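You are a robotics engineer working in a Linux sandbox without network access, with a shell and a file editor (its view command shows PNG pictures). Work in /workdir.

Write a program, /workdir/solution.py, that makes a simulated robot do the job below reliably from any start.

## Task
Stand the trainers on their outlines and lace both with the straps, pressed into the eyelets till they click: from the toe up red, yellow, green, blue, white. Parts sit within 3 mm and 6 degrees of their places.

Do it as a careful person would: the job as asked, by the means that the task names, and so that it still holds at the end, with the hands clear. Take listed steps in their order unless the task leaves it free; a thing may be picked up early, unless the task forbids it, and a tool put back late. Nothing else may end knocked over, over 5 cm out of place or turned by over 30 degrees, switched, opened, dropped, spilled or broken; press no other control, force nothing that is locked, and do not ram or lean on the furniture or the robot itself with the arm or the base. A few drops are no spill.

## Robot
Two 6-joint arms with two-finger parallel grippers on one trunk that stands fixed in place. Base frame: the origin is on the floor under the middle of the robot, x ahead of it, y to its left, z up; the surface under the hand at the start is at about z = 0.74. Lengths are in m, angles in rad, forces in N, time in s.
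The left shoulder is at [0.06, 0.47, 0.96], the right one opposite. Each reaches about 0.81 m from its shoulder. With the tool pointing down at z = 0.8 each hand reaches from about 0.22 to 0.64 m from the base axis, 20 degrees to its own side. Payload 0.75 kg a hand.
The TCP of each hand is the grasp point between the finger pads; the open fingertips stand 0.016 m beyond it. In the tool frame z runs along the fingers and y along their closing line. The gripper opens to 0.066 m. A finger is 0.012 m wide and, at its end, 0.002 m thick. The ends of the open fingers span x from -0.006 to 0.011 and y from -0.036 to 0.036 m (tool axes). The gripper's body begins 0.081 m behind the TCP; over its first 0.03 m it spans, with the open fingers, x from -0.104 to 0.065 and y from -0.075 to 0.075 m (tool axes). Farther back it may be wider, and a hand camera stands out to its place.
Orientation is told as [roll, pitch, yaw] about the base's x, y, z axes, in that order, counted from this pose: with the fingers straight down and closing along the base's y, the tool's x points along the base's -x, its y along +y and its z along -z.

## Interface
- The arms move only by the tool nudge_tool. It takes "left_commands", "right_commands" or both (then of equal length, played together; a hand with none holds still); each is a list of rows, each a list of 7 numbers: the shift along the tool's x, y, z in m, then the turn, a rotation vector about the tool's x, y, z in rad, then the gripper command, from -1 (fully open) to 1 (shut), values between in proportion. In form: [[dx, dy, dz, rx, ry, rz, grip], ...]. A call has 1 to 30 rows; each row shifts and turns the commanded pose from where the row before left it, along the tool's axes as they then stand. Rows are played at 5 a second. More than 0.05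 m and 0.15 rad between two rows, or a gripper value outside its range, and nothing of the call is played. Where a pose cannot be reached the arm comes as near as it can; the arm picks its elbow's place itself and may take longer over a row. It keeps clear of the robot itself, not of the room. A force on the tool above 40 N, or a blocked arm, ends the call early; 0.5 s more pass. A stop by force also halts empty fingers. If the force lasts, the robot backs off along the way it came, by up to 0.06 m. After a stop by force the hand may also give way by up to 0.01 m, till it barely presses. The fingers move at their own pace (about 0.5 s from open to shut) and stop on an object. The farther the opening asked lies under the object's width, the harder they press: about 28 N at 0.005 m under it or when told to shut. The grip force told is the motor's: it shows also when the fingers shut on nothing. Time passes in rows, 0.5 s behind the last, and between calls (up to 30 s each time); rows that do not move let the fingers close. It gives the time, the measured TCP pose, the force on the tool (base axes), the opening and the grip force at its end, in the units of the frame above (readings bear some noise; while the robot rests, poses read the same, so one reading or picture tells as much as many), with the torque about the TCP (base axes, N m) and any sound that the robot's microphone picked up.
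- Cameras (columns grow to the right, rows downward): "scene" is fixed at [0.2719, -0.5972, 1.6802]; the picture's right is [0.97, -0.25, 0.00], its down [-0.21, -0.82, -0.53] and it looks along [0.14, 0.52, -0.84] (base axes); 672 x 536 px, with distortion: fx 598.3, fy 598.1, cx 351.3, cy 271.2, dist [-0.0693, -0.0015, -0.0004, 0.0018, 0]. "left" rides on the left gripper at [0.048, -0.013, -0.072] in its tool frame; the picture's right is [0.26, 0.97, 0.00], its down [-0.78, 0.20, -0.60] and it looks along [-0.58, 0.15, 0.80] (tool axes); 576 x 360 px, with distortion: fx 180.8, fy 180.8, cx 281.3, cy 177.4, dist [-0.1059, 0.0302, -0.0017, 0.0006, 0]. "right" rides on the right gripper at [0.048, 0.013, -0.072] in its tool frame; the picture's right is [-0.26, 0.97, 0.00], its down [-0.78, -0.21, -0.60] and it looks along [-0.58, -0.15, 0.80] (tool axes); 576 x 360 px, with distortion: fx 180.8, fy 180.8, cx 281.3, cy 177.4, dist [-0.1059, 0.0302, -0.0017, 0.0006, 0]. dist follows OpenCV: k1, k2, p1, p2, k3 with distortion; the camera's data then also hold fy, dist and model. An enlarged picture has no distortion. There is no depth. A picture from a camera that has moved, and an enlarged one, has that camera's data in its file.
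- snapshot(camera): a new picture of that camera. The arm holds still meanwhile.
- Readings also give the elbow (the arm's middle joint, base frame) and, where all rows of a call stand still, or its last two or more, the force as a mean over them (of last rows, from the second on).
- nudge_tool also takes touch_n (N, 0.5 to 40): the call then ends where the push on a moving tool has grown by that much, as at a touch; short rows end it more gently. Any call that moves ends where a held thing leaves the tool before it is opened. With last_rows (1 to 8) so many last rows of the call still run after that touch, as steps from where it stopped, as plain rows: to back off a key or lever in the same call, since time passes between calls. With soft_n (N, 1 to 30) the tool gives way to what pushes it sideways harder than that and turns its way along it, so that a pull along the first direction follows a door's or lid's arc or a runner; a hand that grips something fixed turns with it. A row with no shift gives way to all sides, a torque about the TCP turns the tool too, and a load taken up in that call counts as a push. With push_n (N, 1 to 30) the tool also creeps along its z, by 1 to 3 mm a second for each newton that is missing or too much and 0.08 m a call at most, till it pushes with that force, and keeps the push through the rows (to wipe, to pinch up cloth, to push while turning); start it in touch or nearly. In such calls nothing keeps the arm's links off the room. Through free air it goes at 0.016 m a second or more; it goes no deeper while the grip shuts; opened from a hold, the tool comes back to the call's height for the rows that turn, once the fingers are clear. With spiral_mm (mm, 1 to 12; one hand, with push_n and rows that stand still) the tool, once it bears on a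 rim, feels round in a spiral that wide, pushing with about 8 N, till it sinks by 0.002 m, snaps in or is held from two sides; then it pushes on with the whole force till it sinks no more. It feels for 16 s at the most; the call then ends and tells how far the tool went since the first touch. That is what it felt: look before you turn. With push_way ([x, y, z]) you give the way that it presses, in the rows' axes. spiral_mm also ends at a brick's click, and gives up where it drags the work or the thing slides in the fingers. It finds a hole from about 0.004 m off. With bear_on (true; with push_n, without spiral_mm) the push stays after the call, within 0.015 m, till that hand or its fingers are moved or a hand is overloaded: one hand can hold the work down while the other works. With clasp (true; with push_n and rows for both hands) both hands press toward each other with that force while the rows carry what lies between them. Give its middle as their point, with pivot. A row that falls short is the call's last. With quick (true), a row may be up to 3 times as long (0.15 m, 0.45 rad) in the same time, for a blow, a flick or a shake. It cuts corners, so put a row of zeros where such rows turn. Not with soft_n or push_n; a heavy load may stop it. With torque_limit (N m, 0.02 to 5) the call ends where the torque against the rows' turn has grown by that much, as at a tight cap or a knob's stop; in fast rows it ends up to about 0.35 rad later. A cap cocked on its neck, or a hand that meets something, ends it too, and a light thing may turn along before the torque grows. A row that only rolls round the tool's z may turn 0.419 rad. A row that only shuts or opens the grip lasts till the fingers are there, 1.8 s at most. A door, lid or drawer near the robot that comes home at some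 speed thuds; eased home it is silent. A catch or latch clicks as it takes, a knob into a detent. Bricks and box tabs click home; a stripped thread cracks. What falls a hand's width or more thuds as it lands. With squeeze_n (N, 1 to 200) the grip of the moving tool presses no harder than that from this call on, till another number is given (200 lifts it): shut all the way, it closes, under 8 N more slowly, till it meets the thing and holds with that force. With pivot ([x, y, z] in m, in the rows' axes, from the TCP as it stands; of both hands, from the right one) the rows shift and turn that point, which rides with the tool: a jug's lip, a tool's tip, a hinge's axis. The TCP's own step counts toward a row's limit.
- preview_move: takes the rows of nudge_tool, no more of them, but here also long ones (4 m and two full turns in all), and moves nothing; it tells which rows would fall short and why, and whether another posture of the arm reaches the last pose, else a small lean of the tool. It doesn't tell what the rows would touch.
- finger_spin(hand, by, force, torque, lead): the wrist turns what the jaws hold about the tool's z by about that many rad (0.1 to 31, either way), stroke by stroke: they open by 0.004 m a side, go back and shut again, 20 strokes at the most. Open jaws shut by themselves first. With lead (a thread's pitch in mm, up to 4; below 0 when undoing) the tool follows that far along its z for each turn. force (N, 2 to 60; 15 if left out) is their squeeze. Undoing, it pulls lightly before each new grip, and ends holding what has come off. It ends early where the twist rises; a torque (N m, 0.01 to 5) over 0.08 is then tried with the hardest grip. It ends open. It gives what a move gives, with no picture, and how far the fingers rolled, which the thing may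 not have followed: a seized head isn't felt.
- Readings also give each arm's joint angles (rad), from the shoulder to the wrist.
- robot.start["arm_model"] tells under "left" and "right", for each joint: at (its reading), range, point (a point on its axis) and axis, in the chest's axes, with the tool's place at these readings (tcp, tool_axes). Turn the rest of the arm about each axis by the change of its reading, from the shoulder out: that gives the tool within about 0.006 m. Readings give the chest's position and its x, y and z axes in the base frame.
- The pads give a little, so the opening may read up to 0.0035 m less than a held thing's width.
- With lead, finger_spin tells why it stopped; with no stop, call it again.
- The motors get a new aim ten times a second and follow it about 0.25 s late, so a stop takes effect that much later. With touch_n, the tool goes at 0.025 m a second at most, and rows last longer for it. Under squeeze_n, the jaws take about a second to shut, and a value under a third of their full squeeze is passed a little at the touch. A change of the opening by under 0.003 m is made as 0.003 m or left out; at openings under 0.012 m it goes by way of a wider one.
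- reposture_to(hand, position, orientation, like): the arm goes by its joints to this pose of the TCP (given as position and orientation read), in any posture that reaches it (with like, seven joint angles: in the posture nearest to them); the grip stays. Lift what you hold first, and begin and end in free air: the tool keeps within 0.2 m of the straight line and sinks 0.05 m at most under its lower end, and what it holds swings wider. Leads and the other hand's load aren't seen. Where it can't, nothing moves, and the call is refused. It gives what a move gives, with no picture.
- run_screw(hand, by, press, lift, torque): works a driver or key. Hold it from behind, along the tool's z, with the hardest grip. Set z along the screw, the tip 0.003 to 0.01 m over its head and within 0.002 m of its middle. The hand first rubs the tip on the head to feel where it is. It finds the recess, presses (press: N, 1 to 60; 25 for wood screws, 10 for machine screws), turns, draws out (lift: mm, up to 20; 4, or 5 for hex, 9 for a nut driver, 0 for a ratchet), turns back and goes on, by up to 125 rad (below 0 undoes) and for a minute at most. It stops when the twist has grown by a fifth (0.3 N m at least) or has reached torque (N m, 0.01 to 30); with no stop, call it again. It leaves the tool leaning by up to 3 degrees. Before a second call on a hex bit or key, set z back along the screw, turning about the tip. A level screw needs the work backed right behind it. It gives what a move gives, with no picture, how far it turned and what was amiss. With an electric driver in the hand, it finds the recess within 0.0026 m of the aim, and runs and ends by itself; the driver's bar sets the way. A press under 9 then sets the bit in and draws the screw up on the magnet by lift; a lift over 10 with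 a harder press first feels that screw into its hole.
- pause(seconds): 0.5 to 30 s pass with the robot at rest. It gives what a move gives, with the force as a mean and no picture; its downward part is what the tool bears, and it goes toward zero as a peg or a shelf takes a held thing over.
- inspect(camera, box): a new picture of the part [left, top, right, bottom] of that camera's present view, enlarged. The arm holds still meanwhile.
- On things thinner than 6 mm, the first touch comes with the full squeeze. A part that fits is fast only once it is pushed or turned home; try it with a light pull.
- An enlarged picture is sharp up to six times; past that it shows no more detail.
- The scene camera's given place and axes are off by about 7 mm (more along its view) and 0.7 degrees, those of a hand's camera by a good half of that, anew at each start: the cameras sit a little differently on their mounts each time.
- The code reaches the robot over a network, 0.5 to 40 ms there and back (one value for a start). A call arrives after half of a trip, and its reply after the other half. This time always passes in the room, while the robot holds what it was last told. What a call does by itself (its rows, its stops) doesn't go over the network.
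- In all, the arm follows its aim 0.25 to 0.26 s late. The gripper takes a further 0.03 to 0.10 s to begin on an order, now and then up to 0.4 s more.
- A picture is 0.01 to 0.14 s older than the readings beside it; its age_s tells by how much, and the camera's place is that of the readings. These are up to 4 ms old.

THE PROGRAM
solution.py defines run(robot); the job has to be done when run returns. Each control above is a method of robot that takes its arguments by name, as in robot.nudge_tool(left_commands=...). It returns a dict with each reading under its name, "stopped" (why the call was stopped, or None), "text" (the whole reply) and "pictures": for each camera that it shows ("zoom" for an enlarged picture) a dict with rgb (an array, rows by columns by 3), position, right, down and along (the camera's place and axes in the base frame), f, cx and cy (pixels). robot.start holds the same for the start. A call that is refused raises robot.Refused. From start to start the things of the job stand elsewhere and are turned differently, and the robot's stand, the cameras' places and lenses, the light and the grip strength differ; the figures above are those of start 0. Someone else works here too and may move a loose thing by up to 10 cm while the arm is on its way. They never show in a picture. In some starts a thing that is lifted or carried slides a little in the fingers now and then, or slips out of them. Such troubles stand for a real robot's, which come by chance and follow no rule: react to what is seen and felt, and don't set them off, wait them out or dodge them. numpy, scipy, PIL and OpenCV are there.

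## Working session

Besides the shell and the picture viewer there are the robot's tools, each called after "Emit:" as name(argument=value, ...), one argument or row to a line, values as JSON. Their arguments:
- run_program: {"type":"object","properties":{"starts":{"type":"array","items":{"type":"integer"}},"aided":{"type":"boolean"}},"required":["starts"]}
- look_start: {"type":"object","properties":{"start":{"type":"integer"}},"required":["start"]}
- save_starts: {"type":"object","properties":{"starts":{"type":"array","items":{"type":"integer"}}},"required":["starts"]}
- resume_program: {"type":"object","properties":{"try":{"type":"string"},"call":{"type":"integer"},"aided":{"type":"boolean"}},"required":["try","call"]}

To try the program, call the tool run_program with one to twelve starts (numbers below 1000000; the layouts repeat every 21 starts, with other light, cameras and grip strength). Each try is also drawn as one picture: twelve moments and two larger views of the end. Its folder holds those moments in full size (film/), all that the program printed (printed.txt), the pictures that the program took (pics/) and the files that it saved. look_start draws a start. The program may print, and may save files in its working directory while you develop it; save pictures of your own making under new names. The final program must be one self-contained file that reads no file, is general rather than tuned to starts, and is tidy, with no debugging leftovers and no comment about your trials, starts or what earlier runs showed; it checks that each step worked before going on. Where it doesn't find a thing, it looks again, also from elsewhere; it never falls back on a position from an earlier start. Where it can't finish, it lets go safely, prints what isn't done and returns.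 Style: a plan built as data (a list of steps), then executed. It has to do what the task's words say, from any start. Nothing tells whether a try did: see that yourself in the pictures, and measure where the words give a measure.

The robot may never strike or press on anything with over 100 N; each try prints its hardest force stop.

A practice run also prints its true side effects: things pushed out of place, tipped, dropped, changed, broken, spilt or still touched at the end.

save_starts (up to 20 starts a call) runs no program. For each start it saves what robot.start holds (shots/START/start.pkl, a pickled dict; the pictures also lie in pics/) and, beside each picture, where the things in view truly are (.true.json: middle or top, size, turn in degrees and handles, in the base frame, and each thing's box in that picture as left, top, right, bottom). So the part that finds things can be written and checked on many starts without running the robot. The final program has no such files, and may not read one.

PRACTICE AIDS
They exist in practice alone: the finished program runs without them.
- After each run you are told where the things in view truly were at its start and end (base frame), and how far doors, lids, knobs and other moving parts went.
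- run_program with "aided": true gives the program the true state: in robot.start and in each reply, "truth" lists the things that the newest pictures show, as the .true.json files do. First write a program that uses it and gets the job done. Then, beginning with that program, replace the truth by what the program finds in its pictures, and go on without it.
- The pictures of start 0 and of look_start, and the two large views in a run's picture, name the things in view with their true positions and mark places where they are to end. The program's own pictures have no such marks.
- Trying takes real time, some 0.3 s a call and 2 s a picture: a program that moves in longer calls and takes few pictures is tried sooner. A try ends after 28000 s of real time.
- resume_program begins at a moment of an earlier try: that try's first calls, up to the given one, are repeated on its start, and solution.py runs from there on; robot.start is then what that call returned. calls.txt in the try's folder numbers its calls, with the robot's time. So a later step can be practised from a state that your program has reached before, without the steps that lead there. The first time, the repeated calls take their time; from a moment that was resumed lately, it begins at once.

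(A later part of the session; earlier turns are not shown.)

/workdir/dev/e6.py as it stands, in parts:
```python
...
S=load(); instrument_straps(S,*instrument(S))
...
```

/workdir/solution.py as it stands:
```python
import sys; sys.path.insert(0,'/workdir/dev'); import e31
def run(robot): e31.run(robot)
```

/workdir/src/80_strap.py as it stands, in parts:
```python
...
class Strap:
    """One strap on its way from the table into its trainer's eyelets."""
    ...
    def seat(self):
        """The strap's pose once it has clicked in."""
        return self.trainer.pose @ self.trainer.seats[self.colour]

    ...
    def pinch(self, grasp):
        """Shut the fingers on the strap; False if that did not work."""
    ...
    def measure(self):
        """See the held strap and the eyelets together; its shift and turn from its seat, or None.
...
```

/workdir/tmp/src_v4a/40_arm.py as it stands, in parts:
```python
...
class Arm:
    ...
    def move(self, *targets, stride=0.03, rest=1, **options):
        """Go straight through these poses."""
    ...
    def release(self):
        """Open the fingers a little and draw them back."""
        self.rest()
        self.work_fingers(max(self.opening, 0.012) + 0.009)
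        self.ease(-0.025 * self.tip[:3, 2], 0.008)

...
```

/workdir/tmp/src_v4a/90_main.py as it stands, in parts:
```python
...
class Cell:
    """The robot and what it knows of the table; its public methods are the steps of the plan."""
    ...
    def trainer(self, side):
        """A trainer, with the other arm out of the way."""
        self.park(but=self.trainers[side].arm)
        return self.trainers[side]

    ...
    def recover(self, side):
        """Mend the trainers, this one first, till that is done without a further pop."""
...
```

Emit:
run_program(
  starts=[243,244,245,246,247,248],
  aided=true,
)

```text
start 243: the program ran to its end; ended at 538 s after 561 calls; force stops 1, the hardest at 40 N; side effects: none; picture: runs/104_start243/film.png
truly, at the start (base frame, m): washed left trainer middle [0.445, -0.228, 0.801], turned 89.0 degrees; washed right trainer middle [0.596, 0.17, 0.801], turned 88.0 degrees; red lace strap middle [0.667, -0.349, 0.744], turned -110.0 degrees; yellow lace strap middle [0.328, -0.353, 0.744], turned 84.0 degrees; green lace strap middle [0.322, -0.022, 0.744], turned 117.0 degrees; blue lace strap middle [0.573, -0.32, 0.757], turned -23.0 degrees; white lace strap middle [0.681, -0.203, 0.744], turned -100.0 degrees; red lace strap middle [0.565, 0.303, 0.757], turned -90.0 degrees; yellow lace strap middle [0.697, 0.283, 0.744], turned 114.0 degrees; green lace strap middle [0.316, 0.133, 0.744], turned 74.0 degrees; blue lace strap middle [0.485, 0.303, 0.757], turned -90.0 degrees; tongue of the washed left trainer middle [0.447, -0.23, 0.828], turned to -0.0 degrees (shut 0.0, open 50.0); tongue of the washed right trainer middle [0.597, 0.171, 0.828], turned to -0.0 degrees (shut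 0.0, open 50.0); pleated air filter middle [0.435, -0.53, 0.75], turned -90.0 degrees; filter grille middle [0.518, -0.53, 0.747], turned -90.0 degrees; cartridge cap middle [0.6, -0.457, 0.753], turned -90.0 degrees
truly, at the end (base frame, m): washed left trainer middle [0.445, -0.228, 0.801], turned 89.0 degrees; washed right trainer middle [0.56, 0.039, 0.813], turned 90.0 degrees; red lace strap middle [0.667, -0.349, 0.744], turned -110.0 degrees; yellow lace strap middle [0.328, -0.353, 0.744], turned 84.0 degrees; green lace strap middle [0.322, -0.022, 0.744], turned 117.0 degrees; blue lace strap middle [0.573, -0.32, 0.757], turned -23.0 degrees; white lace strap middle [0.681, -0.203, 0.744], turned -100.0 degrees; red lace strap middle [0.525, 0.04, 0.836], turned -90.0 degrees; yellow lace strap middle [0.541, 0.041, 0.845], turned 91.0 degrees; green lace strap middle [0.557, 0.041, 0.854], turned 90.0 degrees; blue lace strap middle [0.573, 0.041, 0.863], turned -89.0 degrees; white lace strap middle [0.589, 0.041, 0.87], turned 90.0 degrees
truly, parts that move: tongue of the washed left trainer turns from 0 (shut) to 50 (open) degrees: -0 at the start, -0 to -0 on the way, -0 at the end; tongue of the washed right trainer turns from 0 (shut) to 50 (open) degrees: -0 at the start, -0 to -0 on the way, -0 at the end

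start 244: the program ran to its end; ended at 448 s after 471 calls; force stops 1, the hardest at 40 N; side effects: none; picture: runs/104_start244/film.png
truly, at the start (base frame, m): washed left trainer middle [0.49, -0.237, 0.801], turned 92.0 degrees; washed right trainer middle [0.577, 0.185, 0.801], turned 91.0 degrees; red lace strap middle [0.71, -0.379, 0.744], turned 106.0 degrees; yellow lace strap middle [0.694, -0.251, 0.744], turned 13.0 degrees; green lace strap middle [0.445, -0.363, 0.757], turned -90.0 degrees; blue lace strap middle [0.268, -0.323, 0.744], turned 149.0 degrees; white lace strap middle [0.363, -0.42, 0.744], turned -26.0 degrees; red lace strap middle [0.683, 0.286, 0.744], turned 17.0 degrees; yellow lace strap middle [0.34, 0.289, 0.744], turned -122.0 degrees; green lace strap middle [0.613, 0.414, 0.744], turned 143.0 degrees; blue lace strap middle [0.343, 0.122, 0.744], turned -135.0 degrees; white lace strap middle [0.5, 0.349, 0.755], turned -30.0 degrees; tongue of the washed left trainer middle [0.492, -0.239, 0.828], turned to -0.0 degrees (shut 0.0, open 50.0); tongue of the washed right trainer middle [0.579, 0.186, 0.828], turned to -0.0 degrees (shut 0.0, open 50.0); pleated air filter middle [0.435, -0.53, 0.75], turned -90.0 degrees; cartridge cap middle [0.6, -0.457, 0.753], turned -90.0 degrees
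truly, at the end (base frame, m): washed left trainer middle [0.558, -0.097, 0.813], turned 89.0 degrees; washed right trainer middle [0.577, 0.185, 0.801], turned 91.0 degrees; red lace strap middle [0.524, -0.098, 0.836], turned 89.0 degrees; yellow lace strap middle [0.54, -0.099, 0.845], turned 89.0 degrees; green lace strap middle [0.556, -0.099, 0.854], turned 88.0 degrees; blue lace strap middle [0.572, -0.1, 0.863], turned 89.0 degrees; white lace strap middle [0.588, -0.1, 0.87], turned 89.0 degrees; red lace strap middle [0.683, 0.286, 0.744], turned 17.0 degrees; yellow lace strap middle [0.34, 0.289, 0.744], turned -122.0 degrees; green lace strap middle [0.613, 0.414, 0.744], turned 143.0 degrees; blue lace strap middle [0.343, 0.122, 0.744], turned -135.0 degrees; white lace strap middle [0.5, 0.349, 0.755], turned -30.0 degrees
truly, parts that move: tongue of the washed left trainer turns from 0 (shut) to 50 (open) degrees: -0 at the start, -0 to -0 on the way, -0 at the end; tongue of the washed right trainer turns from 0 (shut) to 50 (open) degrees: -0 at the start, -0 to -0 on the way, -0 at the end

start 245: the program ran to its end; ended at 585 s after 630 calls; force stops 3, the hardest at 40 N; side effects: none; picture: runs/104_start245/film.png
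truly, at the start (base frame, m): washed left trainer middle [0.558, -0.249, 0.801], turned 88.0 degrees; washed right trainer middle [0.586, 0.19, 0.801], turned 91.0 degrees; red lace strap middle [0.525, -0.363, 0.757], turned -90.0 degrees; yellow lace strap middle [0.605, -0.363, 0.757], turned -90.0 degrees; green lace strap middle [0.487, -0.361, 0.758], turned 119.0 degrees; blue lace strap middle [0.69, -0.392, 0.744], turned 66.0 degrees; white lace strap middle [0.334, -0.233, 0.744], turned 56.0 degrees; red lace strap middle [0.64, 0.316, 0.744], turned -55.0 degrees; yellow lace strap middle [0.268, 0.18, 0.744], turned 51.0 degrees; blue lace strap middle [0.332, 0.034, 0.744], turned -90.0 degrees; white lace strap middle [0.525, 0.303, 0.757], turned -90.0 degrees; tongue of the washed right trainer middle [0.588, 0.191, 0.828], turned to -0.0 degrees (shut 0.0, open 50.0); tongue of the washed left trainer middle [0.56, -0.252, 0.828], turned to -0.0 degrees (shut 0.0, open 50.0); blue foam bottle middle [0.53, 0.415, 0.793], turned -90.0 degrees; pleated air filter middle [0.435, -0.53, 0.75], turned -90.0 degrees; green foam bottle middle [0.53, 0.505, 0.793], turned -90.0 degrees
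truly, at the end (base frame, m): washed left trainer middle [0.558, -0.249, 0.801], turned 88.0 degrees; washed right trainer middle [0.559, 0.037, 0.813], turned 90.0 degrees; red lace strap middle [0.525, -0.363, 0.757], turned -90.0 degrees; yellow lace strap middle [0.605, -0.363, 0.757], turned -90.0 degrees; green lace strap middle [0.487, -0.361, 0.758], turned 119.0 degrees; blue lace strap middle [0.69, -0.392, 0.744], turned 66.0 degrees; white lace strap middle [0.334, -0.233, 0.744], turned 56.0 degrees; red lace strap middle [0.525, 0.038, 0.836], turned 90.0 degrees; yellow lace strap middle [0.541, 0.039, 0.845], turned 91.0 degrees; green lace strap middle [0.557, 0.039, 0.854], turned 90.0 degrees; blue lace strap middle [0.573, 0.039, 0.863], turned 91.0 degrees; white lace strap middle [0.589, 0.039, 0.87], turned 91.0 degrees
truly, parts that move: tongue of the washed right trainer turns from 0 (shut) to 50 (open) degrees: -0 at the start, -0 to -0 on the way, -0 at the end; tongue of the washed left trainer turns from 0 (shut) to 50 (open) degrees: -0 at the start, -0 to -0 on the way, -0 at the end

start 246: the program ran to its end; ended at 384 s after 449 calls; force stops 2, the hardest at 40 N; side effects: none; picture: runs/104_start246/film.png
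truly, at the start (base frame, m): washed left trainer middle [0.577, -0.229, 0.801], turned 96.0 degrees; washed right trainer middle [0.562, 0.177, 0.801], turned 90.0 degrees; red lace strap middle [0.754, -0.36, 0.744], turned -131.0 degrees; yellow lace strap middle [0.637, -0.358, 0.744], turned -88.0 degrees; green lace strap middle [0.296, -0.241, 0.744], turned 141.0 degrees; blue lace strap middle [0.565, -0.363, 0.757], turned -90.0 degrees; white lace strap middle [0.485, -0.363, 0.757], turned -90.0 degrees; red lace strap middle [0.593, 0.357, 0.744], turned -173.0 degrees; yellow lace strap middle [0.281, 0.265, 0.744], turned -7.0 degrees; green lace strap middle [0.684, 0.317, 0.744], turned 132.0 degrees; blue lace strap middle [0.319, 0.008, 0.744], turned 13.0 degrees; white lace strap middle [0.296, 0.189, 0.744], turned 130.0 degrees; tongue of the washed right trainer middle [0.563, 0.179, 0.828], turned to -0.0 degrees (shut 0.0, open 50.0); tongue of the washed left trainer middle [0.579, -0.231, 0.828], turned to -0.0 degrees (shut 0.0, open 50.0); blue foam bottle middle [0.53, 0.415, 0.793], turned -90.0 degrees
truly, at the end (base frame, m): washed left trainer middle [0.559, -0.098, 0.813], turned 90.0 degrees; washed right trainer middle [0.562, 0.177, 0.801], turned 90.0 degrees; red lace strap middle [0.525, -0.1, 0.836], turned 90.0 degrees; yellow lace strap middle [0.541, -0.1, 0.845], turned 90.0 degrees; green lace strap middle [0.557, -0.1, 0.854], turned 91.0 degrees; blue lace strap middle [0.573, -0.1, 0.863], turned -91.0 degrees; white lace strap middle [0.589, -0.1, 0.87], turned -90.0 degrees; red lace strap middle [0.593, 0.357, 0.744], turned -173.0 degrees; yellow lace strap middle [0.281, 0.265, 0.744], turned -7.0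 degrees; green lace strap middle [0.684, 0.317, 0.744], turned 132.0 degrees; blue lace strap middle [0.319, 0.008, 0.744], turned 13.0 degrees; white lace strap middle [0.296, 0.189, 0.744], turned 130.0 degrees
truly, parts that move: tongue of the washed right trainer turns from 0 (shut) to 50 (open) degrees: -0 at the start, -0 to -0 on the way, -0 at the end; tongue of the washed left trainer turns from 0 (shut) to 50 (open) degrees: -0 at the start, -0 to -0 on the way, -0 at the end

start 247: the program ran to its end; ended at 407 s after 450 calls; force stops 3, the hardest at 40 N; side effects: none; picture: runs/104_start247/film.png
truly, at the start (base frame, m): washed left trainer middle [0.595, -0.239, 0.801], turned 94.0 degrees; washed right trainer middle [0.583, 0.176, 0.801], turned 85.0 degrees; red lace strap middle [0.28, -0.306, 0.744], turned 10.0 degrees; yellow lace strap middle [0.378, -0.243, 0.744], turned 39.0 degrees; green lace strap middle [0.445, -0.363, 0.757], turned -90.0 degrees; blue lace strap middle [0.361, -0.411, 0.744], turned -87.0 degrees; white lace strap middle [0.689, -0.345, 0.744], turned -17.0 degrees; red lace strap middle [0.302, 0.028, 0.744], turned 139.0 degrees; yellow lace strap middle [0.646, 0.35, 0.744], turned -135.0 degrees; green lace strap middle [0.605, 0.303, 0.757], turned -90.0 degrees; blue lace strap middle [0.628, 0.43, 0.744], turned -36.0 degrees; white lace strap middle [0.382, 0.134, 0.744], turned -102.0 degrees; tongue of the washed left trainer middle [0.597, -0.241, 0.828], turned to -0.0 degrees (shut 0.0, open 50.0); tongue of the washed right trainer middle [0.585, 0.177, 0.828], turned to -0.0 degrees (shut 0.0, open 50.0); pleated air filter middle [0.435, -0.53, 0.75], turned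 -90.0 degrees; cartridge cap middle [0.6, -0.457, 0.753], turned -90.0 degrees
truly, at the end (base frame, m): washed left trainer middle [0.595, -0.239, 0.801], turned 94.0 degrees; washed right trainer middle [0.561, 0.037, 0.813], turned 91.0 degrees; red lace strap middle [0.28, -0.306, 0.744], turned 10.0 degrees; yellow lace strap middle [0.378, -0.243, 0.744], turned 39.0 degrees; green lace strap middle [0.445, -0.363, 0.757], turned -90.0 degrees; blue lace strap middle [0.361, -0.411, 0.744], turned -87.0 degrees; white lace strap middle [0.689, -0.345, 0.744], turned -17.0 degrees; red lace strap middle [0.527, 0.038, 0.836], turned 90.0 degrees; yellow lace strap middle [0.543, 0.039, 0.845], turned 91.0 degrees; green lace strap middle [0.559, 0.039, 0.854], turned -89.0 degrees; blue lace strap middle [0.575, 0.04, 0.863], turned 90.0 degrees; white lace strap middle [0.591, 0.04, 0.87], turned 91.0 degrees
truly, parts that move: tongue of the washed left trainer turns from 0 (shut) to 50 (open) degrees: -0 at the start, -0 to -0 on the way, -0 at the end; tongue of the washed right trainer turns from 0 (shut) to 50 (open) degrees: -0 at the start, -0 to -0 on the way, -0 at the end

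start 248: the program ran to its end; ended at 484 s after 534 calls; force stops 1, the hardest at 40 N; side effects: none; picture: runs/104_start248/film.png
truly, at the start (base frame, m): washed left trainer middle [0.58, -0.241, 0.801], turned 89.0 degrees; washed right trainer middle [0.556, 0.181, 0.801], turned 91.0 degrees; red lace strap middle [0.337, -0.104, 0.744], turned 40.0 degrees; yellow lace strap middle [0.649, -0.339, 0.744], turned 59.0 degrees; green lace strap middle [0.44, -0.341, 0.757], turned 21.0 degrees; blue lace strap middle [0.565, -0.363, 0.757], turned -90.0 degrees; white lace strap middle [0.294, -0.277, 0.744], turned 144.0 degrees; red lace strap middle [0.322, 0.269, 0.744], turned -137.0 degrees; yellow lace strap middle [0.582, 0.427, 0.744], turned 94.0 degrees; green lace strap middle [0.605, 0.303, 0.757], turned -90.0 degrees; blue lace strap middle [0.324, 0.128, 0.744], turned 52.0 degrees; tongue of the washed left trainer middle [0.581, -0.243, 0.828], turned to -0.0 degrees (shut 0.0, open 50.0); tongue of the washed right trainer middle [0.557, 0.182, 0.828], turned to -0.0 degrees (shut 0.0, open 50.0); cartridge cap middle [0.6, -0.457, 0.753], turned -90.0 degrees; pleated air filter middle [0.435, -0.53, 0.75], turned -90.0 degrees; filter grille middle [0.518, -0.53, 0.747], turned -90.0 degrees
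truly, at the end (base frame, m): washed left trainer middle [0.559, -0.097, 0.813], turned 90.0 degrees; washed right trainer middle [0.556, 0.181, 0.801], turned 91.0 degrees; red lace strap middle [0.525, -0.098, 0.836], turned 90.0 degrees; yellow lace strap middle [0.541, -0.098, 0.845], turned 89.0 degrees; green lace strap middle [0.557, -0.099, 0.854], turned -90.0 degrees; blue lace strap middle [0.573, -0.099, 0.863], turned -90.0 degrees; white lace strap middle [0.589, -0.099, 0.87], turned 90.0 degrees; red lace strap middle [0.322, 0.269, 0.744], turned -137.0 degrees; yellow lace strap middle [0.582, 0.427, 0.744], turned 94.0 degrees; green lace strap middle [0.605, 0.303, 0.757], turned -90.0 degrees; blue lace strap middle [0.324, 0.128, 0.744], turned 52.0 degrees
truly, parts that move: tongue of the washed left trainer turns from 0 (shut) to 50 (open) degrees: -0 at the start, -0 to -0 on the way, -0 at the end; tongue of the washed right trainer turns from 0 (shut) to 50 (open) degrees: -0 at the start, -0 to -0 on the way, -0 at the end
```

```bash
cd /workdir; cp tmp/solution_v3.py solution.py; for n in 243 244 245 246 247 248; do echo "=== $n"; grep -av '^\s*$' runs/104_start$n/printed.txt | grep -a "LEFT LOOSE\|missing\| right \(True\|False\)\|pop\|FAILED\|Error\| lift False\|MEND" | cut -c1-130; done
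```

```text
=== 243
2s find_fingers right False [ 44.9  11.1 -88.9]
4s find_fingers right True [ 38.3  11.  -83.5]
LEFT LOOSE red later
200s missing right [] clicks [0, 1]
237s mend MEND right done ['yellow', 'red']
LEFT LOOSE green later
362s missing right [] clicks [0, 3]
398s mend MEND right done ['yellow', 'red', 'blue', 'green']
LEFT LOOSE white now
494s missing right [] clicks [0, 4]
523s mend MEND right done ['yellow', 'red', 'blue', 'green', 'white']
531s missing right [] clicks [0, 5]
=== 244
2s find_fingers right True [ 47.3  11.9 -95.6]
LEFT LOOSE red later
LEFT LOOSE yellow now
186s missing left [] clicks [0, 0]
224s mend MEND left done ['yellow', 'red']
LEFT LOOSE green later
325s missing left [] clicks [3, 0]
362s mend MEND left done ['yellow', 'red', 'blue', 'green']
440s missing left [] clicks [5, 0]
=== 245
2s find_fingers right True [ 40.5  10.3 -89.9]
LEFT LOOSE red later
LEFT LOOSE yellow now
173s missing right [] clicks [0, 0]
210s mend MEND right done ['yellow', 'red']
LEFT LOOSE green later
467s missing right [] clicks [0, 3]
504s mend MEND right done ['yellow', 'red', 'blue', 'green']
577s missing right [] clicks [0, 5]
=== 246
2s find_fingers right True [ 43.9  12.7 -84.3]
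LEFT LOOSE red now
97s missing left [] clicks [0, 0]
114s mend MEND left done ['red']
LEFT LOOSE yellow later
208s missing left [] clicks [2, 0]
246s mend MEND left done ['red', 'green', 'yellow']
LEFT LOOSE blue later
LEFT LOOSE white now
323s missing left [] clicks [3, 0]
373s mend MEND left done ['red', 'green', 'yellow', 'white', 'blue']
376s missing left [] clicks [5, 0]
=== 247
2s find_fingers right True [ 44.5  11.5 -87.7]
LEFT LOOSE red now
90s missing right [] clicks [0, 0]
109s mend MEND right done ['red']
LEFT LOOSE yellow later
207s missing right [] clicks [0, 2]
244s mend MEND right done ['red', 'green', 'yellow']
LEFT LOOSE blue later
LEFT LOOSE white now
337s missing right [] clicks [0, 3]
396s mend MEND right done ['red', 'green', 'yellow', 'white', 'blue']
399s missing right [] clicks [0, 5]
=== 248
3s find_fingers right True [ 49.4  12.7 -92.6]
LEFT LOOSE red later
190s missing left [] clicks [1, 0]
229s mend MEND left done ['yellow', 'red']
264s lift False w7.9
LEFT LOOSE green later
353s missing left [] clicks [3, 0]
391s mend MEND left done ['yellow', 'red', 'blue', 'green']
LEFT LOOSE white now
447s missing left [] clicks [4, 0]
473s mend MEND left done ['yellow', 'red', 'blue', 'green', 'white']
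476s missing left [] clicks [5, 0]
```

```bash
cd /workdir; cat > dev/e32.py <<'EOF'
"""one trainer; some straps are left leaning in their eyelets, and mended at once or after the next one"""
from e6 import *
import e6
n=int(os.getcwd().split('start')[-1]); side=S.SIDES[n%2]
WHEN,CS=[(dict(red='now',yellow='later'),S.COLOURS[:3]),(dict(blue='later',white='now'),S.COLOURS[2:])][n//2%2]
def only(c,side,colour):
    c.trainer(side); c.straps[side,colour].lace(); c.recover(side)
S.Cell.only=only
S.PLAN[:]=[('calibrate',),('survey',),('measure',side),('stand',side),('survey',)]+[('only',side,c) for c in CS]+[('missing',side)]
press,secure,lace=S.Strap.press,S.Strap.secure,S.Strap.lace
skip={}; owed=[]
def press2(s,force):
    if force and s.colour in WHEN and not s.found_seated:
        skip[s.colour]=WHEN.pop(s.colour); return
    press(s,force)
def lean(s):
    s.pose=s.seat; s.found_seated=True
    if s.pinch(S.RIGHTERS[3]):
        s.found_seated=False; s.measure()
        s.arm.move(s.seat@S.LEANING@s.held,stride=0.003,learn=False); s.measure()
    s.found_seated=False; s.arm.release()
def secure2(s):
    if s.colour in skip:
        when=skip.pop(s.colour); s.arm.release(); lean(s); print('LEFT LOOSE',s.colour,when)
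        if when=='later': s.arm.clicks+=1; owed.append(s)
        return True
    return secure(s)
def lace2(s):
    before=list(owed); lace(s)
    for o in before:
        if o.row<s.row and s.colour in s.trainer.laced: owed.remove(o); o.arm.clicks-=1
S.Strap.press,S.Strap.secure,S.Strap.lace=press2,secure2,lace2
EOF
printf "import sys; sys.path.insert(0,'/workdir/dev'); import e32\ndef run(robot): e32.run(robot)\n" > solution.py; cd dev && mkdir -p /tmp/x_start246 && cd /tmp/x_start246 && python3 -c "
import sys; sys.path.insert(0,'/workdir/dev'); import e32; print(e32.S.PLAN)"
```

```text
[('calibrate',), ('survey',), ('measure', 'left'), ('stand', 'left'), ('survey',), ('only', 'left', 'green'), ('only', 'left', 'blue'), ('only', 'left', 'white'), ('missing', 'left')]
```

Emit:
run_program(
  starts=[246,247,248,249],
  aided=true,
)

```text
start 246: the program ran to its end; ended at 203 s after 251 calls; force stops 0; side effects: none; picture: runs/105_start246/film.png
truly, at the start (base frame, m): washed left trainer middle [0.577, -0.229, 0.801], turned 96.0 degrees; washed right trainer middle [0.562, 0.177, 0.801], turned 90.0 degrees; red lace strap middle [0.754, -0.36, 0.744], turned -131.0 degrees; yellow lace strap middle [0.637, -0.358, 0.744], turned -88.0 degrees; green lace strap middle [0.296, -0.241, 0.744], turned 141.0 degrees; blue lace strap middle [0.565, -0.363, 0.757], turned -90.0 degrees; white lace strap middle [0.485, -0.363, 0.757], turned -90.0 degrees; red lace strap middle [0.593, 0.357, 0.744], turned -173.0 degrees; yellow lace strap middle [0.281, 0.265, 0.744], turned -7.0 degrees; green lace strap middle [0.684, 0.317, 0.744], turned 132.0 degrees; blue lace strap middle [0.319, 0.008, 0.744], turned 13.0 degrees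; white lace strap middle [0.296, 0.189, 0.744], turned 130.0 degrees; tongue of the washed right trainer middle [0.563, 0.179, 0.828], turned to -0.0 degrees (shut 0.0, open 50.0); tongue of the washed left trainer middle [0.579, -0.231, 0.828], turned to -0.0 degrees (shut 0.0, open 50.0); blue foam bottle middle [0.53, 0.415, 0.793], turned -90.0 degrees
truly, at the end (base frame, m): washed left trainer middle [0.56, -0.098, 0.813], turned 90.0 degrees; washed right trainer middle [0.562, 0.177, 0.801], turned 90.0 degrees; red lace strap middle [0.754, -0.36, 0.744], turned -131.0 degrees; yellow lace strap middle [0.637, -0.358, 0.744], turned -88.0 degrees; green lace strap middle [0.558, -0.1, 0.854], turned 89.0 degrees; blue lace strap middle [0.574, -0.1, 0.863], turned -90.0 degrees; white lace strap middle [0.59, -0.101, 0.87], turned -91.0 degrees; red lace strap middle [0.593, 0.357, 0.744], turned -173.0 degrees; yellow lace strap middle [0.281, 0.265, 0.744], turned -7.0 degrees; green lace strap middle [0.684, 0.317, 0.744], turned 132.0 degrees; blue lace strap middle [0.319, 0.008, 0.744], turned 13.0 degrees; white lace strap middle [0.296, 0.189, 0.744], turned 130.0 degrees
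truly, parts that move: tongue of the washed right trainer turns from 0 (shut) to 50 (open) degrees: -0 at the start, -0 to -0 on the way, -0 at the end; tongue of the washed left trainer turns from 0 (shut) to 50 (open) degrees: -0 at the start, -0 to -0 on the way, -0 at the end

start 247: the program ran to its end; ended at 341 s after 355 calls; force stops 3, the hardest at 40 N; side effects: none; picture: runs/105_start247/film.png
truly, at the start (base frame, m): washed left trainer middle [0.595, -0.239, 0.801], turned 94.0 degrees; washed right trainer middle [0.583, 0.176, 0.801], turned 85.0 degrees; red lace strap middle [0.28, -0.306, 0.744], turned 10.0 degrees; yellow lace strap middle [0.378, -0.243, 0.744], turned 39.0 degrees; green lace strap middle [0.445, -0.363, 0.757], turned -90.0 degrees; blue lace strap middle [0.361, -0.411, 0.744], turned -87.0 degrees; white lace strap middle [0.689, -0.345, 0.744], turned -17.0 degrees; red lace strap middle [0.302, 0.028, 0.744], turned 139.0 degrees; yellow lace strap middle [0.646, 0.35, 0.744], turned -135.0 degrees; green lace strap middle [0.605, 0.303, 0.757], turned -90.0 degrees; blue lace strap middle [0.628, 0.43, 0.744], turned -36.0 degrees; white lace strap middle [0.382, 0.134, 0.744], turned -102.0 degrees; tongue of the washed left trainer middle [0.597, -0.241, 0.828], turned to -0.0 degrees (shut 0.0, open 50.0); tongue of the washed right trainer middle [0.585, 0.177, 0.828], turned to -0.0 degrees (shut 0.0, open 50.0); pleated air filter middle [0.435, -0.53, 0.75], turned -90.0 degrees; cartridge cap middle [0.6, -0.457, 0.753], turned -90.0 degrees
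truly, at the end (base frame, m): washed left trainer middle [0.595, -0.239, 0.801], turned 94.0 degrees; washed right trainer middle [0.558, 0.038, 0.813], turned 91.0 degrees; red lace strap middle [0.28, -0.306, 0.744], turned 10.0 degrees; yellow lace strap middle [0.378, -0.243, 0.744], turned 39.0 degrees; green lace strap middle [0.445, -0.363, 0.757], turned -90.0 degrees; blue lace strap middle [0.361, -0.411, 0.744], turned -87.0 degrees; white lace strap middle [0.689, -0.345, 0.744], turned -17.0 degrees; red lace strap middle [0.302, 0.028, 0.744], turned 139.0 degrees; yellow lace strap middle [0.646, 0.35, 0.744], turned -135.0 degrees; green lace strap middle [0.556, 0.04, 0.854], turned -89.0 degrees; blue lace strap middle [0.572, 0.041, 0.863], turned 91.0 degrees; white lace strap middle [0.588, 0.041, 0.87], turned 91.0 degrees
truly, parts that move: tongue of the washed left trainer turns from 0 (shut) to 50 (open) degrees: -0 at the start, -0 to -0 on the way, -0 at the end; tongue of the washed right trainer turns from 0 (shut) to 50 (open) degrees: -0 at the start, -0 to -0 on the way, -0 at the end

start 248: the program ran to its end; ended at 351 s after 401 calls; force stops 1, the hardest at 40 N; side effects: none; picture: runs/105_start248/film.png
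truly, at the start (base frame, m): washed left trainer middle [0.58, -0.241, 0.801], turned 89.0 degrees; washed right trainer middle [0.556, 0.181, 0.801], turned 91.0 degrees; red lace strap middle [0.337, -0.104, 0.744], turned 40.0 degrees; yellow lace strap middle [0.649, -0.339, 0.744], turned 59.0 degrees; green lace strap middle [0.44, -0.341, 0.757], turned 21.0 degrees; blue lace strap middle [0.565, -0.363, 0.757], turned -90.0 degrees; white lace strap middle [0.294, -0.277, 0.744], turned 144.0 degrees; red lace strap middle [0.322, 0.269, 0.744], turned -137.0 degrees; yellow lace strap middle [0.582, 0.427, 0.744], turned 94.0 degrees; green lace strap middle [0.605, 0.303, 0.757], turned -90.0 degrees; blue lace strap middle [0.324, 0.128, 0.744], turned 52.0 degrees; tongue of the washed left trainer middle [0.581, -0.243, 0.828], turned to -0.0 degrees (shut 0.0, open 50.0); tongue of the washed right trainer middle [0.557, 0.182, 0.828], turned to -0.0 degrees (shut 0.0, open 50.0); cartridge cap middle [0.6, -0.457, 0.753], turned -90.0 degrees; pleated air filter middle [0.435, -0.53, 0.75], turned -90.0 degrees; filter grille middle [0.518, -0.53, 0.747], turned -90.0 degrees
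truly, at the end (base frame, m): washed left trainer middle [0.559, -0.098, 0.813], turned 90.0 degrees; washed right trainer middle [0.556, 0.181, 0.801], turned 91.0 degrees; red lace strap middle [0.525, -0.1, 0.836], turned 90.0 degrees; yellow lace strap middle [0.541, -0.1, 0.845], turned 89.0 degrees; green lace strap middle [0.557, -0.1, 0.854], turned -91.0 degrees; blue lace strap middle [0.565, -0.363, 0.757], turned -90.0 degrees; white lace strap middle [0.294, -0.277, 0.744], turned 144.0 degrees; red lace strap middle [0.322, 0.269, 0.744], turned -137.0 degrees; yellow lace strap middle [0.582, 0.427, 0.744], turned 94.0 degrees; green lace strap middle [0.605, 0.303, 0.757], turned -90.0 degrees; blue lace strap middle [0.324, 0.128, 0.744], turned 52.0 degrees
truly, parts that move: tongue of the washed left trainer turns from 0 (shut) to 50 (open) degrees: -0 at the start, -0 to -0 on the way, -0 at the end; tongue of the washed right trainer turns from 0 (shut) to 50 (open) degrees: -0 at the start, -0 to -0 on the way, -0 at the end

start 249: the program ran to its end; ended at 481 s after 470 calls; force stops 8, the hardest at 43 N; side effects: none; picture: runs/105_start249/film.png
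truly, at the start (base frame, m): washed left trainer middle [0.568, -0.237, 0.801], turned 92.0 degrees; washed right trainer middle [0.594, 0.177, 0.801], turned 96.0 degrees; red lace strap middle [0.279, -0.251, 0.744], turned -65.0 degrees; yellow lace strap middle [0.696, -0.338, 0.744], turned 18.0 degrees; green lace strap middle [0.377, -0.248, 0.744], turned -79.0 degrees; blue lace strap middle [0.445, -0.361, 0.758], turned -108.0 degrees; white lace strap middle [0.295, -0.332, 0.744], turned 142.0 degrees; red lace strap middle [0.731, 0.298, 0.744], turned -63.0 degrees; yellow lace strap middle [0.47, 0.304, 0.758], turned 76.0 degrees; green lace strap middle [0.615, 0.422, 0.744], turned -57.0 degrees; blue lace strap middle [0.301, 0.287, 0.744], turned -145.0 degrees; white lace strap middle [0.274, 0.208, 0.744], turned -27.0 degrees; tongue of the washed right trainer middle [0.596, 0.178, 0.828], turned to -0.0 degrees (shut 0.0, open 50.0); tongue of the washed left trainer middle [0.57, -0.239, 0.828], turned to -0.0 degrees (shut 0.0, open 50.0); blue foam bottle middle [0.53, 0.415, 0.793], turned -90.0 degrees
truly, at the end (base frame, m): washed left trainer middle [0.568, -0.237, 0.801], turned 92.0 degrees; washed right trainer middle [0.562, 0.036, 0.813], turned 90.0 degrees; red lace strap middle [0.279, -0.251, 0.744], turned -65.0 degrees; yellow lace strap middle [0.696, -0.338, 0.744], turned 18.0 degrees; green lace strap middle [0.377, -0.248, 0.744], turned -79.0 degrees; blue lace strap middle [0.445, -0.361, 0.758], turned -108.0 degrees; white lace strap middle [0.295, -0.332, 0.744], turned 142.0 degrees; red lace strap middle [0.528, 0.037, 0.836], turned 90.0 degrees; yellow lace strap middle [0.544, 0.038, 0.845], turned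 -90.0 degrees; green lace strap middle [0.56, 0.038, 0.854], turned 91.0 degrees; blue lace strap middle [0.301, 0.287, 0.744], turned -145.0 degrees; white lace strap middle [0.274, 0.208, 0.744], turned -27.0 degrees
truly, parts that move: tongue of the washed right trainer turns from 0 (shut) to 50 (open) degrees: -0 at the start, -0 to -0 on the way, -0 at the end; tongue of the washed left trainer turns from 0 (shut) to 50 (open) degrees: -0 at the start, -0 to -0 on the way, -0 at the end
```

```bash
cd /workdir; cp tmp/solution_v3.py solution.py; for n in 246 247 248 249; do echo "=== $n"; grep -av '^\s*$' runs/105_start$n/printed.txt | awk '/LEFT LOOSE/{print} /missing/{p=1} p{print} /MEND/{p=0}' | grep -av "track\| ease \|checkpoint\|way_home" | sed 's/  */ /g' | cut -c1-135 | head -52; done
```

```text
=== 246
LEFT LOOSE blue later
LEFT LOOSE white now
155s missing left [] clicks [1, 0]
157s is_seated white True [-0. -1. -0.2] [-1.7 0.1 0.1] sup 0.94/200
 grasp L-ends slant54 lean0 flip1 askew0 trouble 0.00 kerb -124.3 jams 0
165s pinch True w14.7
166s note right snap F [ 2. 8.6 30.3]
167s press None [ 0.1 0.7 -2.9] [0.4 0. 0. ] F[-3.6 -4.2 -0.3]
169s measure [-0.3 -0.5 -0.3] [-3.6 -0.3 0.4] shoe [-1.8 -0.6 -2.1] [ 0.3 0. -0.1] hold True w14.7 sup 0.57/160 [-0.1 -1.5 1.1] [-5. -0
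170s measure [-0.3 -0.6 -0.3] [-4.2 -0.4 0.7] shoe [-1.7 -0.7 -2.5] [ 0.2 0. -0. ] hold True w14.7 sup 0.54/153 [-0.2 -1.4 1.1] [-5.2 -
170s ease_off True w14.7
174s secure True w23.8
174s thread True [-3.5 20.5 10.6] [-3.8 -0.2 0.4] F[16.5 15.7 -7. ]
176s is_seated blue True [ 0. -1. -0.2] [-0.8 0.2 -1.2] sup 0.97/202
 grasp L-ends slant54 lean0 flip1 askew0 trouble 0.00 kerb -116.1 jams 0
184s pinch True w14.7
185s note right snap F [ 9. 13.2 28.6]
186s press None [ 0.3 -1.4 -2.9] [-0.2 -0.2 0. ] F[ 1. 3.6 -1. ]
188s measure [-0. -1.2 -0.3] [-2. 0.1 -0.3] shoe [-0.2 -1.1 -2.6] [ 0.1 -0. 0.1] hold True w14.7 sup 0.78/218 [ 0. -2.1 1.5] [-2.8 -0.1
189s measure [-0.1 -1.2 -0.3] [-2. -0.1 -0.2] shoe [ 0.9 -1.1 -3.1] [-0.1 -0.3 0.1] hold True w14.7 sup 0.78/218 [-0. -2.1 1.5] [-2.6 -
189s ease_off True w14.7
192s secure True w23.8
192s thread True [-2.5 19.6 9.3] [-1.7 -0.1 -0.4] F[14.3 14.7 -7.9]
192s mend MEND left done ['green', 'white', 'blue']
196s missing left [] clicks [3, 0]
RSS MB 378 cpu 13.56655
=== 247
LEFT LOOSE blue later
LEFT LOOSE white now
293s missing right [] clicks [0, 1]
294s is_seated white True [ 0. -1. -0.2] [-0.7 -0.3 0.8] sup 0.90/191
 grasp L-ends slant54 lean0 flip1 askew0 trouble 0.00 kerb -124.1 jams 0
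302s pinch True w14.9
303s note left snap stopped in row 3 (left hand): the force on the tool passed its limit at 40 N (the readings F [-6.2 7.7 -1.2]
304s press None [ 0. -0.2 -2. ] [-0.3 0.3 0.1] F[ 13.1 -15.9 -2.2]
306s measure [ 0.1 -0.8 -0.3] [-3.1 0.3 -0.5] shoe [-0.7 0.2 -0.8] [-0.7 -0.5 0.9] hold True w14.9 sup 0.51/145 [ 0.1 -1.7 0.6] [-3.8 0
307s measure [ 0.1 -0.8 -0.3] [-4.7 0.5 -0.7] shoe [-0.7 0.3 -0.3] [-0.7 -0.5 0.9] hold True w14.9 sup 0.56/164 [ 0.1 -1.7 0.6] [-5.3 0
307s ease_off True w14.9
311s secure True w24.1
311s thread True [ 0.6 19.6 16.7] [-4.6 0.3 -0.8] F[ 17. -19.8 -5.2]
314s is_seated blue True [ 0. -1. -0.2] [-0.6 -0.8 0.1] sup 0.95/195
 grasp L-ends slant54 lean0 flip1 askew0 trouble 0.00 kerb -99.0 jams 0
321s pinch True w14.9
323s note left snap stopped in row 3 (left hand): the force on the tool passed its limit at 40 N (the readings F [-5.3 5.7 -0.2]
323s press None [ 0.9 0.1 -3.5] [-0.1 -0.6 -0. ] F[-1.7 3.4 -3.6]
326s measure [ 0. -1.1 -0.3] [-2.6 -0.1 0.1] shoe [-0.9 0.4 -0.9] [-0.8 -0.5 0.8] hold True w14.9 sup 0.74/205 [-0.2 -2.8 2. ] [-3.4 0.
327s measure [-0.1 -1.3 -0.2] [-2.8 -0.1 0.3] shoe [-0.3 0.7 -1. ] [-0.9 -0.5 0.5] hold True w14.9 sup 0.73/208 [-0.2 -2.9 2. ] [-3.2 0
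327s ease_off True w14.9
330s secure True w23.8
330s thread True [ 1.8 18.3 15. ] [-3.2 -0.6 0.4] F[ 15.6 -20.6 -6.6]
330s mend MEND right done ['green', 'white', 'blue']
334s missing right [] clicks [0, 3]
RSS MB 355 cpu 20.067695
=== 248
LEFT LOOSE red now
126s missing left [] clicks [0, 0]
127s is_seated red True [ 0. -1. -0.2] [ 0.6 -0.3 -0.3] sup 0.70/137
 grasp L-ends slant54 lean0 flip1 askew0 trouble 0.00 kerb -89.3 jams 0
135s pinch True w14.8
136s note right snap F [ 2.9 11.4 28.8]
137s press None [ 0.2 -3. -0.9] [ 0.1 -0.5 0.1] F[-4.2 -3.1 -0.3]
139s measure [ 0. -1.3 -0.2] [-2.2 0.2 -0.6] shoe [-0.9 1.2 -1.8] [ 0.3 -0.5 0.8] hold True w14.8 sup 0.77/202 [-0.1 1.4 0.1] [-3.2 -0.
140s measure [-0. -1.2 -0.2] [-2.6 0. -0.2] shoe [-0.6 1.1 -2.1] [ 0.2 -0.4 0.5] hold True w14.8 sup 0.77/202 [-0.1 1.4 0.1] [-3.4 -0.1
140s ease_off True w14.8
143s secure True w23.8
143s thread True [ 0.1 18.4 12. ] [-2. -0.4 -0.3] F[10.5 12. -8. ]
143s mend MEND left done ['red']
LEFT LOOSE yellow later
302s missing left [] clicks [2, 0]
303s is_seated green True [-0. -1. -0.2] [-0.2 -0.1 -1.4] sup 0.96/201
 grasp L-ends slant54 lean0 flip1 askew0 trouble 0.00 kerb -99.0 jams 0
311s pinch True w14.8
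313s press None [-0.5 -2.3 0.8] [-0.1 -0.6 -0.4] F[ 1.3 -0.7 -3.1]
315s measure [-0.1 -1.1 -0.2] [-0.6 0. -1. ] shoe [-0.1 -1. -0.6] [ 1. -1.2 -0.1] hold True w14.8 sup 0.72/221 [-0.1 1.5 -0.2] [-1.7 -0
316s measure [-0.1 -1.1 -0.2] [-1. -0. -1.] shoe [-0.3 -0.6 -1.1] [ 1.2 -0.9 -0.1] hold True w14.8 sup 0.67/192 [-0.1 1.5 -0.3] [-1.6 -
316s ease_off True w14.8
320s secure True w23.8
320s thread True [-0.7 19.1 16.7] [-1.3 -0.2 -1.4] F[11.2 12.4 -8.3]
323s is_seated yellow True [ 0. -1. -0.2] [ 0.8 0.8 -0.8] sup 0.95/190
 grasp L-ends slant54 lean0 flip1 askew0 trouble 0.00 kerb -99.0 jams 0
332s pinch True w14.8
333s note right snap F [ 2. 7.4 30.1]
334s press None [ 0.4 -2.9 -0.7] [ 0.1 0.7 -0.1] F[-5. -6.5 -2.2]
336s measure [-0.1 -1.1 -0.1] [-2.6 0.1 -0.6] shoe [-0.8 -0.9 -1.1] [ 0.6 -0.6 -0.1] hold True w14.8 sup 0.76/213 [-0.1 0.9 -0.1] [-3. 
337s measure [-0.1 -1. -0.2] [-2.9 -0.1 -0.4] shoe [-0.4 -0.6 -2.2] [ 0.1 -0.3 -0.1] hold True w14.8 sup 0.78/214 [-0.2 1. -0.1] [-2.7 
337s ease_off True w14.8
340s secure True w23.8
340s thread True [ 0.8 17.9 18.4] [-3.3 -0.2 -0.1] F[12.5 13. -8. ]
340s mend MEND left done ['red', 'green', 'yellow']
344s missing left [] clicks [3, 0]
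RSS MB 349 cpu 22.556923
=== 249
LEFT LOOSE red now
105s missing right [] clicks [0, 0]
106s is_seated red True [-0. -1. -0.2] [0.4 0.4 1. ] sup 0.98/187
 grasp L-ends slant54 lean0 flip1 askew0 trouble 0.00 kerb -89.8 jams 0
114s pinch True w14.8
116s note left snap F [-0.1 -9.1 29.9]
116s press None [-2.5 0.2 -2.7] [0.4 0.6 0.5] F[-6.8 9.1 1. ]
119s measure [-0. -1.2 -0.2] [-1.7 0. -0.3] shoe [ 1.4 -0.6 -1.5] [ 0.3 -0.2 -0. ] hold True w14.6 sup 0.76/178 [ 0. -2. 1.7] [-3. 0.3 
120s measure [ 0.1 -1.2 -0.2] [-1.8 0.2 -0.7] shoe [ 1.3 -0.8 -2.1] [ 0.3 -0.3 0.5] hold True w14.6 sup 0.76/188 [ 0. -2.1 1.7] [-3.2 0
120s ease_off True w14.6
123s secure True w23.8
123s thread True [-1. 17. 14.9] [-2.2 0.2 -0.8] F[ 11.3 -18.2 -6.9]
123s mend MEND right done ['red']
LEFT LOOSE yellow later
433s missing right [] clicks [0, 2]
435s is_seated green True [-0. -1. -0.2] [-0.5 0.2 0.6] sup 0.96/200
 grasp L-ends slant54 lean0 flip1 askew0 trouble 0.00 kerb -99.0 jams 0
442s pinch True w14.8
445s press None [-0.3 -1.9 0.7] [-0.5 0.6 0.2] F[ 1.2 -4.1 -2.1]
447s measure [ 0.1 -1.1 -0.2] [-0.2 0.2 0.2] shoe [ 0.4 1.9 -1. ] [0.4 0.1 0.6] hold True w14.8 sup 0.78/233 [ 0.2 0.8 -0. ] [-0.2 -0.3
448s measure [ 0.1 -1. -0.2] [-0.2 0.3 -0.2] shoe [ 0.4 1.9 -2.2] [ 0.3 -0.1 0.7] hold True w14.8 sup 0.78/217 [ 0.2 0.9 -0. ] [-0.2 -0
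448s ease_off True w14.8
451s secure True w23.8
451s thread True [ 1. 17.5 16.3] [-0.5 0.3 -0.2] F[ 14.1 -18.3 -5.9]
453s is_seated yellow True [ 0. -1. -0.2] [0. 0.2 0.8] sup 0.97/197
 grasp L-ends slant54 lean0 flip1 askew0 trouble 0.00 kerb -99.0 jams 0
461s pinch True w14.8
462s note left snap F [-4. -3.3 29.4]
463s press None [-2.5 -1.5 -2.2] [-0. 0.2 0.1] F[ 0.3 -2.8 1. ]
465s measure [ 0.1 -1.1 -0.1] [-1.6 0.2 -0.3] shoe [ 1.9 0. -0.8] [0.6 0.1 0.7] hold True w14.8 sup 0.79/201 [ 0.1 -1.7 1.5] [-1.9 0.1 
466s measure [ 0.1 -1.3 -0.2] [-2.2 0.2 -0.4] shoe [ 1.7 -1.1 -2.4] [0.3 0.1 0.7] hold True w14.8 sup 0.78/202 [ 0. -1.8 1.5] [-2.2 0.3
466s ease_off True w14.8
470s secure True w23.8
470s thread True [-0.5 18. 12.5] [-2.6 -0.1 -0.5] F[ 13.4 -18.5 -6.2]
470s mend MEND right done ['red', 'green', 'yellow']
474s missing right [] clicks [0, 3]
RSS MB 352 cpu 33.665408
```

```bash
cd /workdir; for n in 246 248 249; do echo "=== $n"; grep -av '^\s*$' runs/105_start$n/printed.txt | grep -a -B9 "LEFT LOOSE" | grep -av " ease " | sed 's/  */ /g' | cut -c1-190 | head -20; done
```

```text
=== 246
106s lift True w14.7
110s measure [-1.6 15.6 23.9] [0.6 0.1 0.3] shoe [-1.4 0.2 -2.6] [ 0.1 -0. -0.1] hold True w14.7 sup 0.97/240 [-0.1 -0.7 0.3] [ 3.8 -0.3 0.8]
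111s measure [ 0.4 5.3 14.7] [ 0.5 0.2 -0.1] shoe [-1. 0.5 -2.9] [ 0.2 -0.2 -0. ] hold True w14.7 sup 0.97/258 [-0.1 -0.6 0.4] [ 3.8 -0.3 0.8]
113s measure [-1.1 1.3 12.7] [0.1 0.2 0.2] shoe [-0.6 0.1 -2.6] [ 0.1 -0.3 -0.1] hold True w14.7 sup 0.97/248 [-0.2 -0.6 0.4] [ 3.9 -0.5 1.1]
114s measure [-0.3 0. 10.9] [ 0.2 0.2 -0.1] shoe [-0.4 0.5 -2.7] [ 0.2 -0.5 0.1] hold True w14.7 sup 0.97/256 [-0.1 -0.5 0.4] [ 3.9 -0.5 1. ]
116s measure [ 0.2 -0.8 1.1] [-1.6 -0.1 0.1] shoe [-0.5 -0.6 -3.1] [-0. -0.5 -0.3] hold True w14.7 sup 0.81/227 [-0.1 -0.5 0.6] [ 2.4 -0.4 0.9]
 grasp S-ends slant-0 lean0 flip1 askew0 trouble inf kerb -115.2 jams 0
ATTEMPT FAILED the right arm cannot reach there
119s pinch False w23.8
LEFT LOOSE blue later
--
138s lift True w14.7
141s measure [ 0.4 12.4 23.2] [-2.2 0.7 -0.4] shoe [-0.9 -0.1 -2.5] [ 0.1 -0.3 -0.3] hold True w14.7 sup 0.77/201 [-0. 0.2 -0.4] [-2.2 -0.2 0.2]
142s measure [-1.4 6.8 15.5] [ 0.1 0.3 -0.1] shoe [-1.2 0. -2.4] [ 0.1 -0.2 -0.3] hold True w14.7 sup 0.73/208 [-0.1 0. -0.4] [-2.6 -0.1 -0. ]
144s measure [-0.1 2. 10.7] [0.9 0.1 0.7] shoe [-1.3 -0.1 -2.3] [ 0.2 -0. -0.3] hold True w14.7 sup 0.79/224 [ 0. 0.3 -0.3] [-2. -0.3 0.4]
145s measure [ 0.1 -0.4 11.1] [-0.8 0.2 -0.8] shoe [-1.5 0. -2.2] [ 0.1 0.1 -0.3] hold True w14.7 sup 0.79/213 [-0. 0. -0.4] [-2.5 -0.1 -0.1]
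147s measure [-0.2 -0.4 1.7] [ 0.1 -0.5 0.2] shoe [-1.4 -0. -2.4] [ 0.1 0.1 -0.3] hold True w14.7 sup 0.72/207 [ 0.1 0.3 -0.3] [-2.2 -0.4 0.1]
 grasp S-ends slant-0 lean0 flip1 askew0 trouble inf kerb -123.3 jams 0
ATTEMPT FAILED the right arm cannot reach there
150s pinch False w23.8
=== 248
105s check_hold True w14.8 sup 0.97/286 [-0.1 -0.6 -0.4] [-1.2 -0.3 0.5]
105s lift True w14.8
110s measure [-0.8 11.8 23.5] [-0.4 0.3 0.3] shoe [-0.2 1.7 -1.8] [ 0.1 -0.3 0.4] hold True w14.8 sup 0.97/220 [-0.2 -0.4 -0.4] [-2. -0.2 1. ]
112s measure [ 0.1 4.3 18.6] [-0.9 -0.1 0.7] shoe [-0.3 1.4 -1.7] [ 0.1 -0.3 0.3] hold True w14.8 sup 0.95/223 [-0.2 -0.2 -0.4] [-2.6 -0.3 1.6]
113s measure [-0.6 0.3 13.3] [1.2 0. 0.5] shoe [ 0.2 1.3 -2.1] [ 0.1 -0.4 0.3] hold True w14.8 sup 0.91/231 [-0.2 0.1 -0.3] [-1.4 -0.3 2.3]
115s measure [ 0.1 -0.9 1.2] [-0.3 0.1 1. ] shoe [ 0.6 2. -1.9] [ 0.1 -0.5 0. ] hold True w14.8 sup 0.76/223 [-0.3 0.2 -0.3] [-1.7 -0.3 2.5]
 grasp S-ends slant-0 lean0 flip1 askew0 trouble inf kerb -89.3 jams 0
ATTEMPT FAILED the right arm cannot reach there
119s pinch False w23.8
LEFT LOOSE red now
--
186s check_hold True w14.8 sup 0.96/298 [-0.3 -1. -0.7] [-1.3 0.6 -0.1]
186s lift True w14.8
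192s measure [-4.1 14.4 24.3] [-1.7 0.4 1.1] shoe [-0.3 0.8 -1.7] [ 0.2 -0.2 0.2] hold True w14.8 sup 0.95/226 [-0.3 -0.8 -0.6] [-3.2 0.5 0.2]
193s measure [-3.9 5.5 12.5] [0.8 0.6 1.2] shoe [-0.5 1.2 -1.9] [ 0.2 -0.2 0.3] hold True w14.8 sup 0.92/261 [-0.4 -0.5 -0.6] [-2.8 0.3 1. ]
194s measure [-0.5 0.2 9.7] [1.5 0.4 0.4] shoe [-0.8 1. -2. ] [ 0.1 -0.2 0.2] hold True w14.8 sup 0.92/262 [-0.4 -0.5 -0.5] [-1.7 0.3 1.2]
196s measure [ 0.2 -1.3 1.1] [-1. 0.2 -0.3] shoe [-0.9 1. -2.2] [ 0.2 -0.2 0.3] hold True w14.8 sup 0.78/233 [-0.3 -0.5 -0.5] [-2.5 0.5 0.6]
 grasp S-ends slant-0 lean0 flip1 askew0 trouble inf kerb -99.0 jams 0
ATTEMPT FAILED the right arm cannot reach there
199s pinch False w23.8
=== 249
86s measure [-0.5 1.3 21.3] [-1. 0.1 -0.2] shoe [ 0.5 0.2 -3.1] [ 0.3 0.2 -0.6] hold True w14.6 sup 0.99/69 [-0.2 -2.3 -3.1] [-1.6 1.9 -0.5]
88s measure [-1.4 -1.3 14.2] [-0.4 0. -0.2] shoe [ 0.6 0.4 -3. ] [ 0.4 0. -0.5] hold True w14.6 sup 0.98/63 [-0.2 -2.4 -3.2] [-1.7 1.9 -0.5]
88s measure [1.8 0.8 8.8] [ 0.2 -0.3 -0. ] shoe [ 1. 0.3 -3.1] [ 0.4 -0.1 -0.5] hold True w14.6 sup 1.00/58 [-0.2 -2.4 -3.2] [-1.7 1.9 -0.5]
90s measure [-1.7 -0.1 12.4] [-0.3 -0.1 -0.2] shoe [ 1.1 0.1 -3. ] [ 0.5 -0.2 -0.5] hold True w14.6 sup 0.98/63 [-0.2 -2.4 -3.2] [-1.7 1.9 -0.5]
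91s measure [-1.4 -0.8 12. ] [-0.2 0.1 -0.2] shoe [ 1. 0.7 -3.1] [ 0.6 -0.1 -0.4] hold True w14.6 sup 0.98/62 [-0.3 -2.4 -3.2] [-1.6 1.9 -0.6]
92s measure [ 0.1 -0.9 1.6] [ 0.2 0.2 -0.2] shoe [ 1.3 0.1 -3.4] [ 0.5 -0.2 -0.4] hold True w14.6 sup 1.00/53 [-0.3 -2.1 -3.2] [-0.8 2. -0.5]
 grasp S-ends slant-0 lean0 flip1 askew0 trouble inf kerb -87.8 jams 0
ATTEMPT FAILED the left arm cannot reach there
96s pinch False w23.8
LEFT LOOSE red now
--
351s lift True w14.8
356s measure [ 2. 12.4 28. ] [-1.9 0.1 0.7] shoe [ 1.2 -1. -2.1] [ 0.2 -0. 0.2] hold True w14.8 sup 0.98/219 [ 0.1 -0.2 -0.6] [-3.1 -0.1 0.2]
358s measure [ 0.5 5.8 16.6] [-0.7 0.2 -0.1] shoe [ 1.2 -0.5 -2. ] [0.2 0.1 0.2] hold True w14.8 sup 0.98/247 [ 0.1 -0.2 -0.6] [-3.2 -0. -0.1]
359s measure [ 0.8 -1.7 12.8] [-0.2 0.4 0.2] shoe [ 1.4 -0.5 -1.9] [ 0.2 -0. 0.3] hold True w14.8 sup 0.99/246 [ 0.1 -0.1 -0.5] [-3.1 -0.1 -0.1]
360s measure [ 0.1 -1. 11.8] [-0.3 0.1 0.4] shoe [ 0.9 -0.8 -2. ] [0.2 0.2 0.3] hold True w14.8 sup 0.98/258 [ 0.1 -0.1 -0.5] [-3.1 -0.1 -0.1]
362s measure [ 0.2 -1.6 1.3] [-0.8 0. 0.6] shoe [ 0.8 0.1 -2.2] [ 0.3 -0.1 0.1] hold True w14.8 sup 0.86/236 [ 0.1 -0.1 -0.5] [-3.6 -0.2 0.2]
 grasp S-ends slant-0 lean0 flip1 askew0 trouble inf kerb -99.0 jams 0
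ATTEMPT FAILED the left arm cannot reach there
365s pinch False w23.8
```

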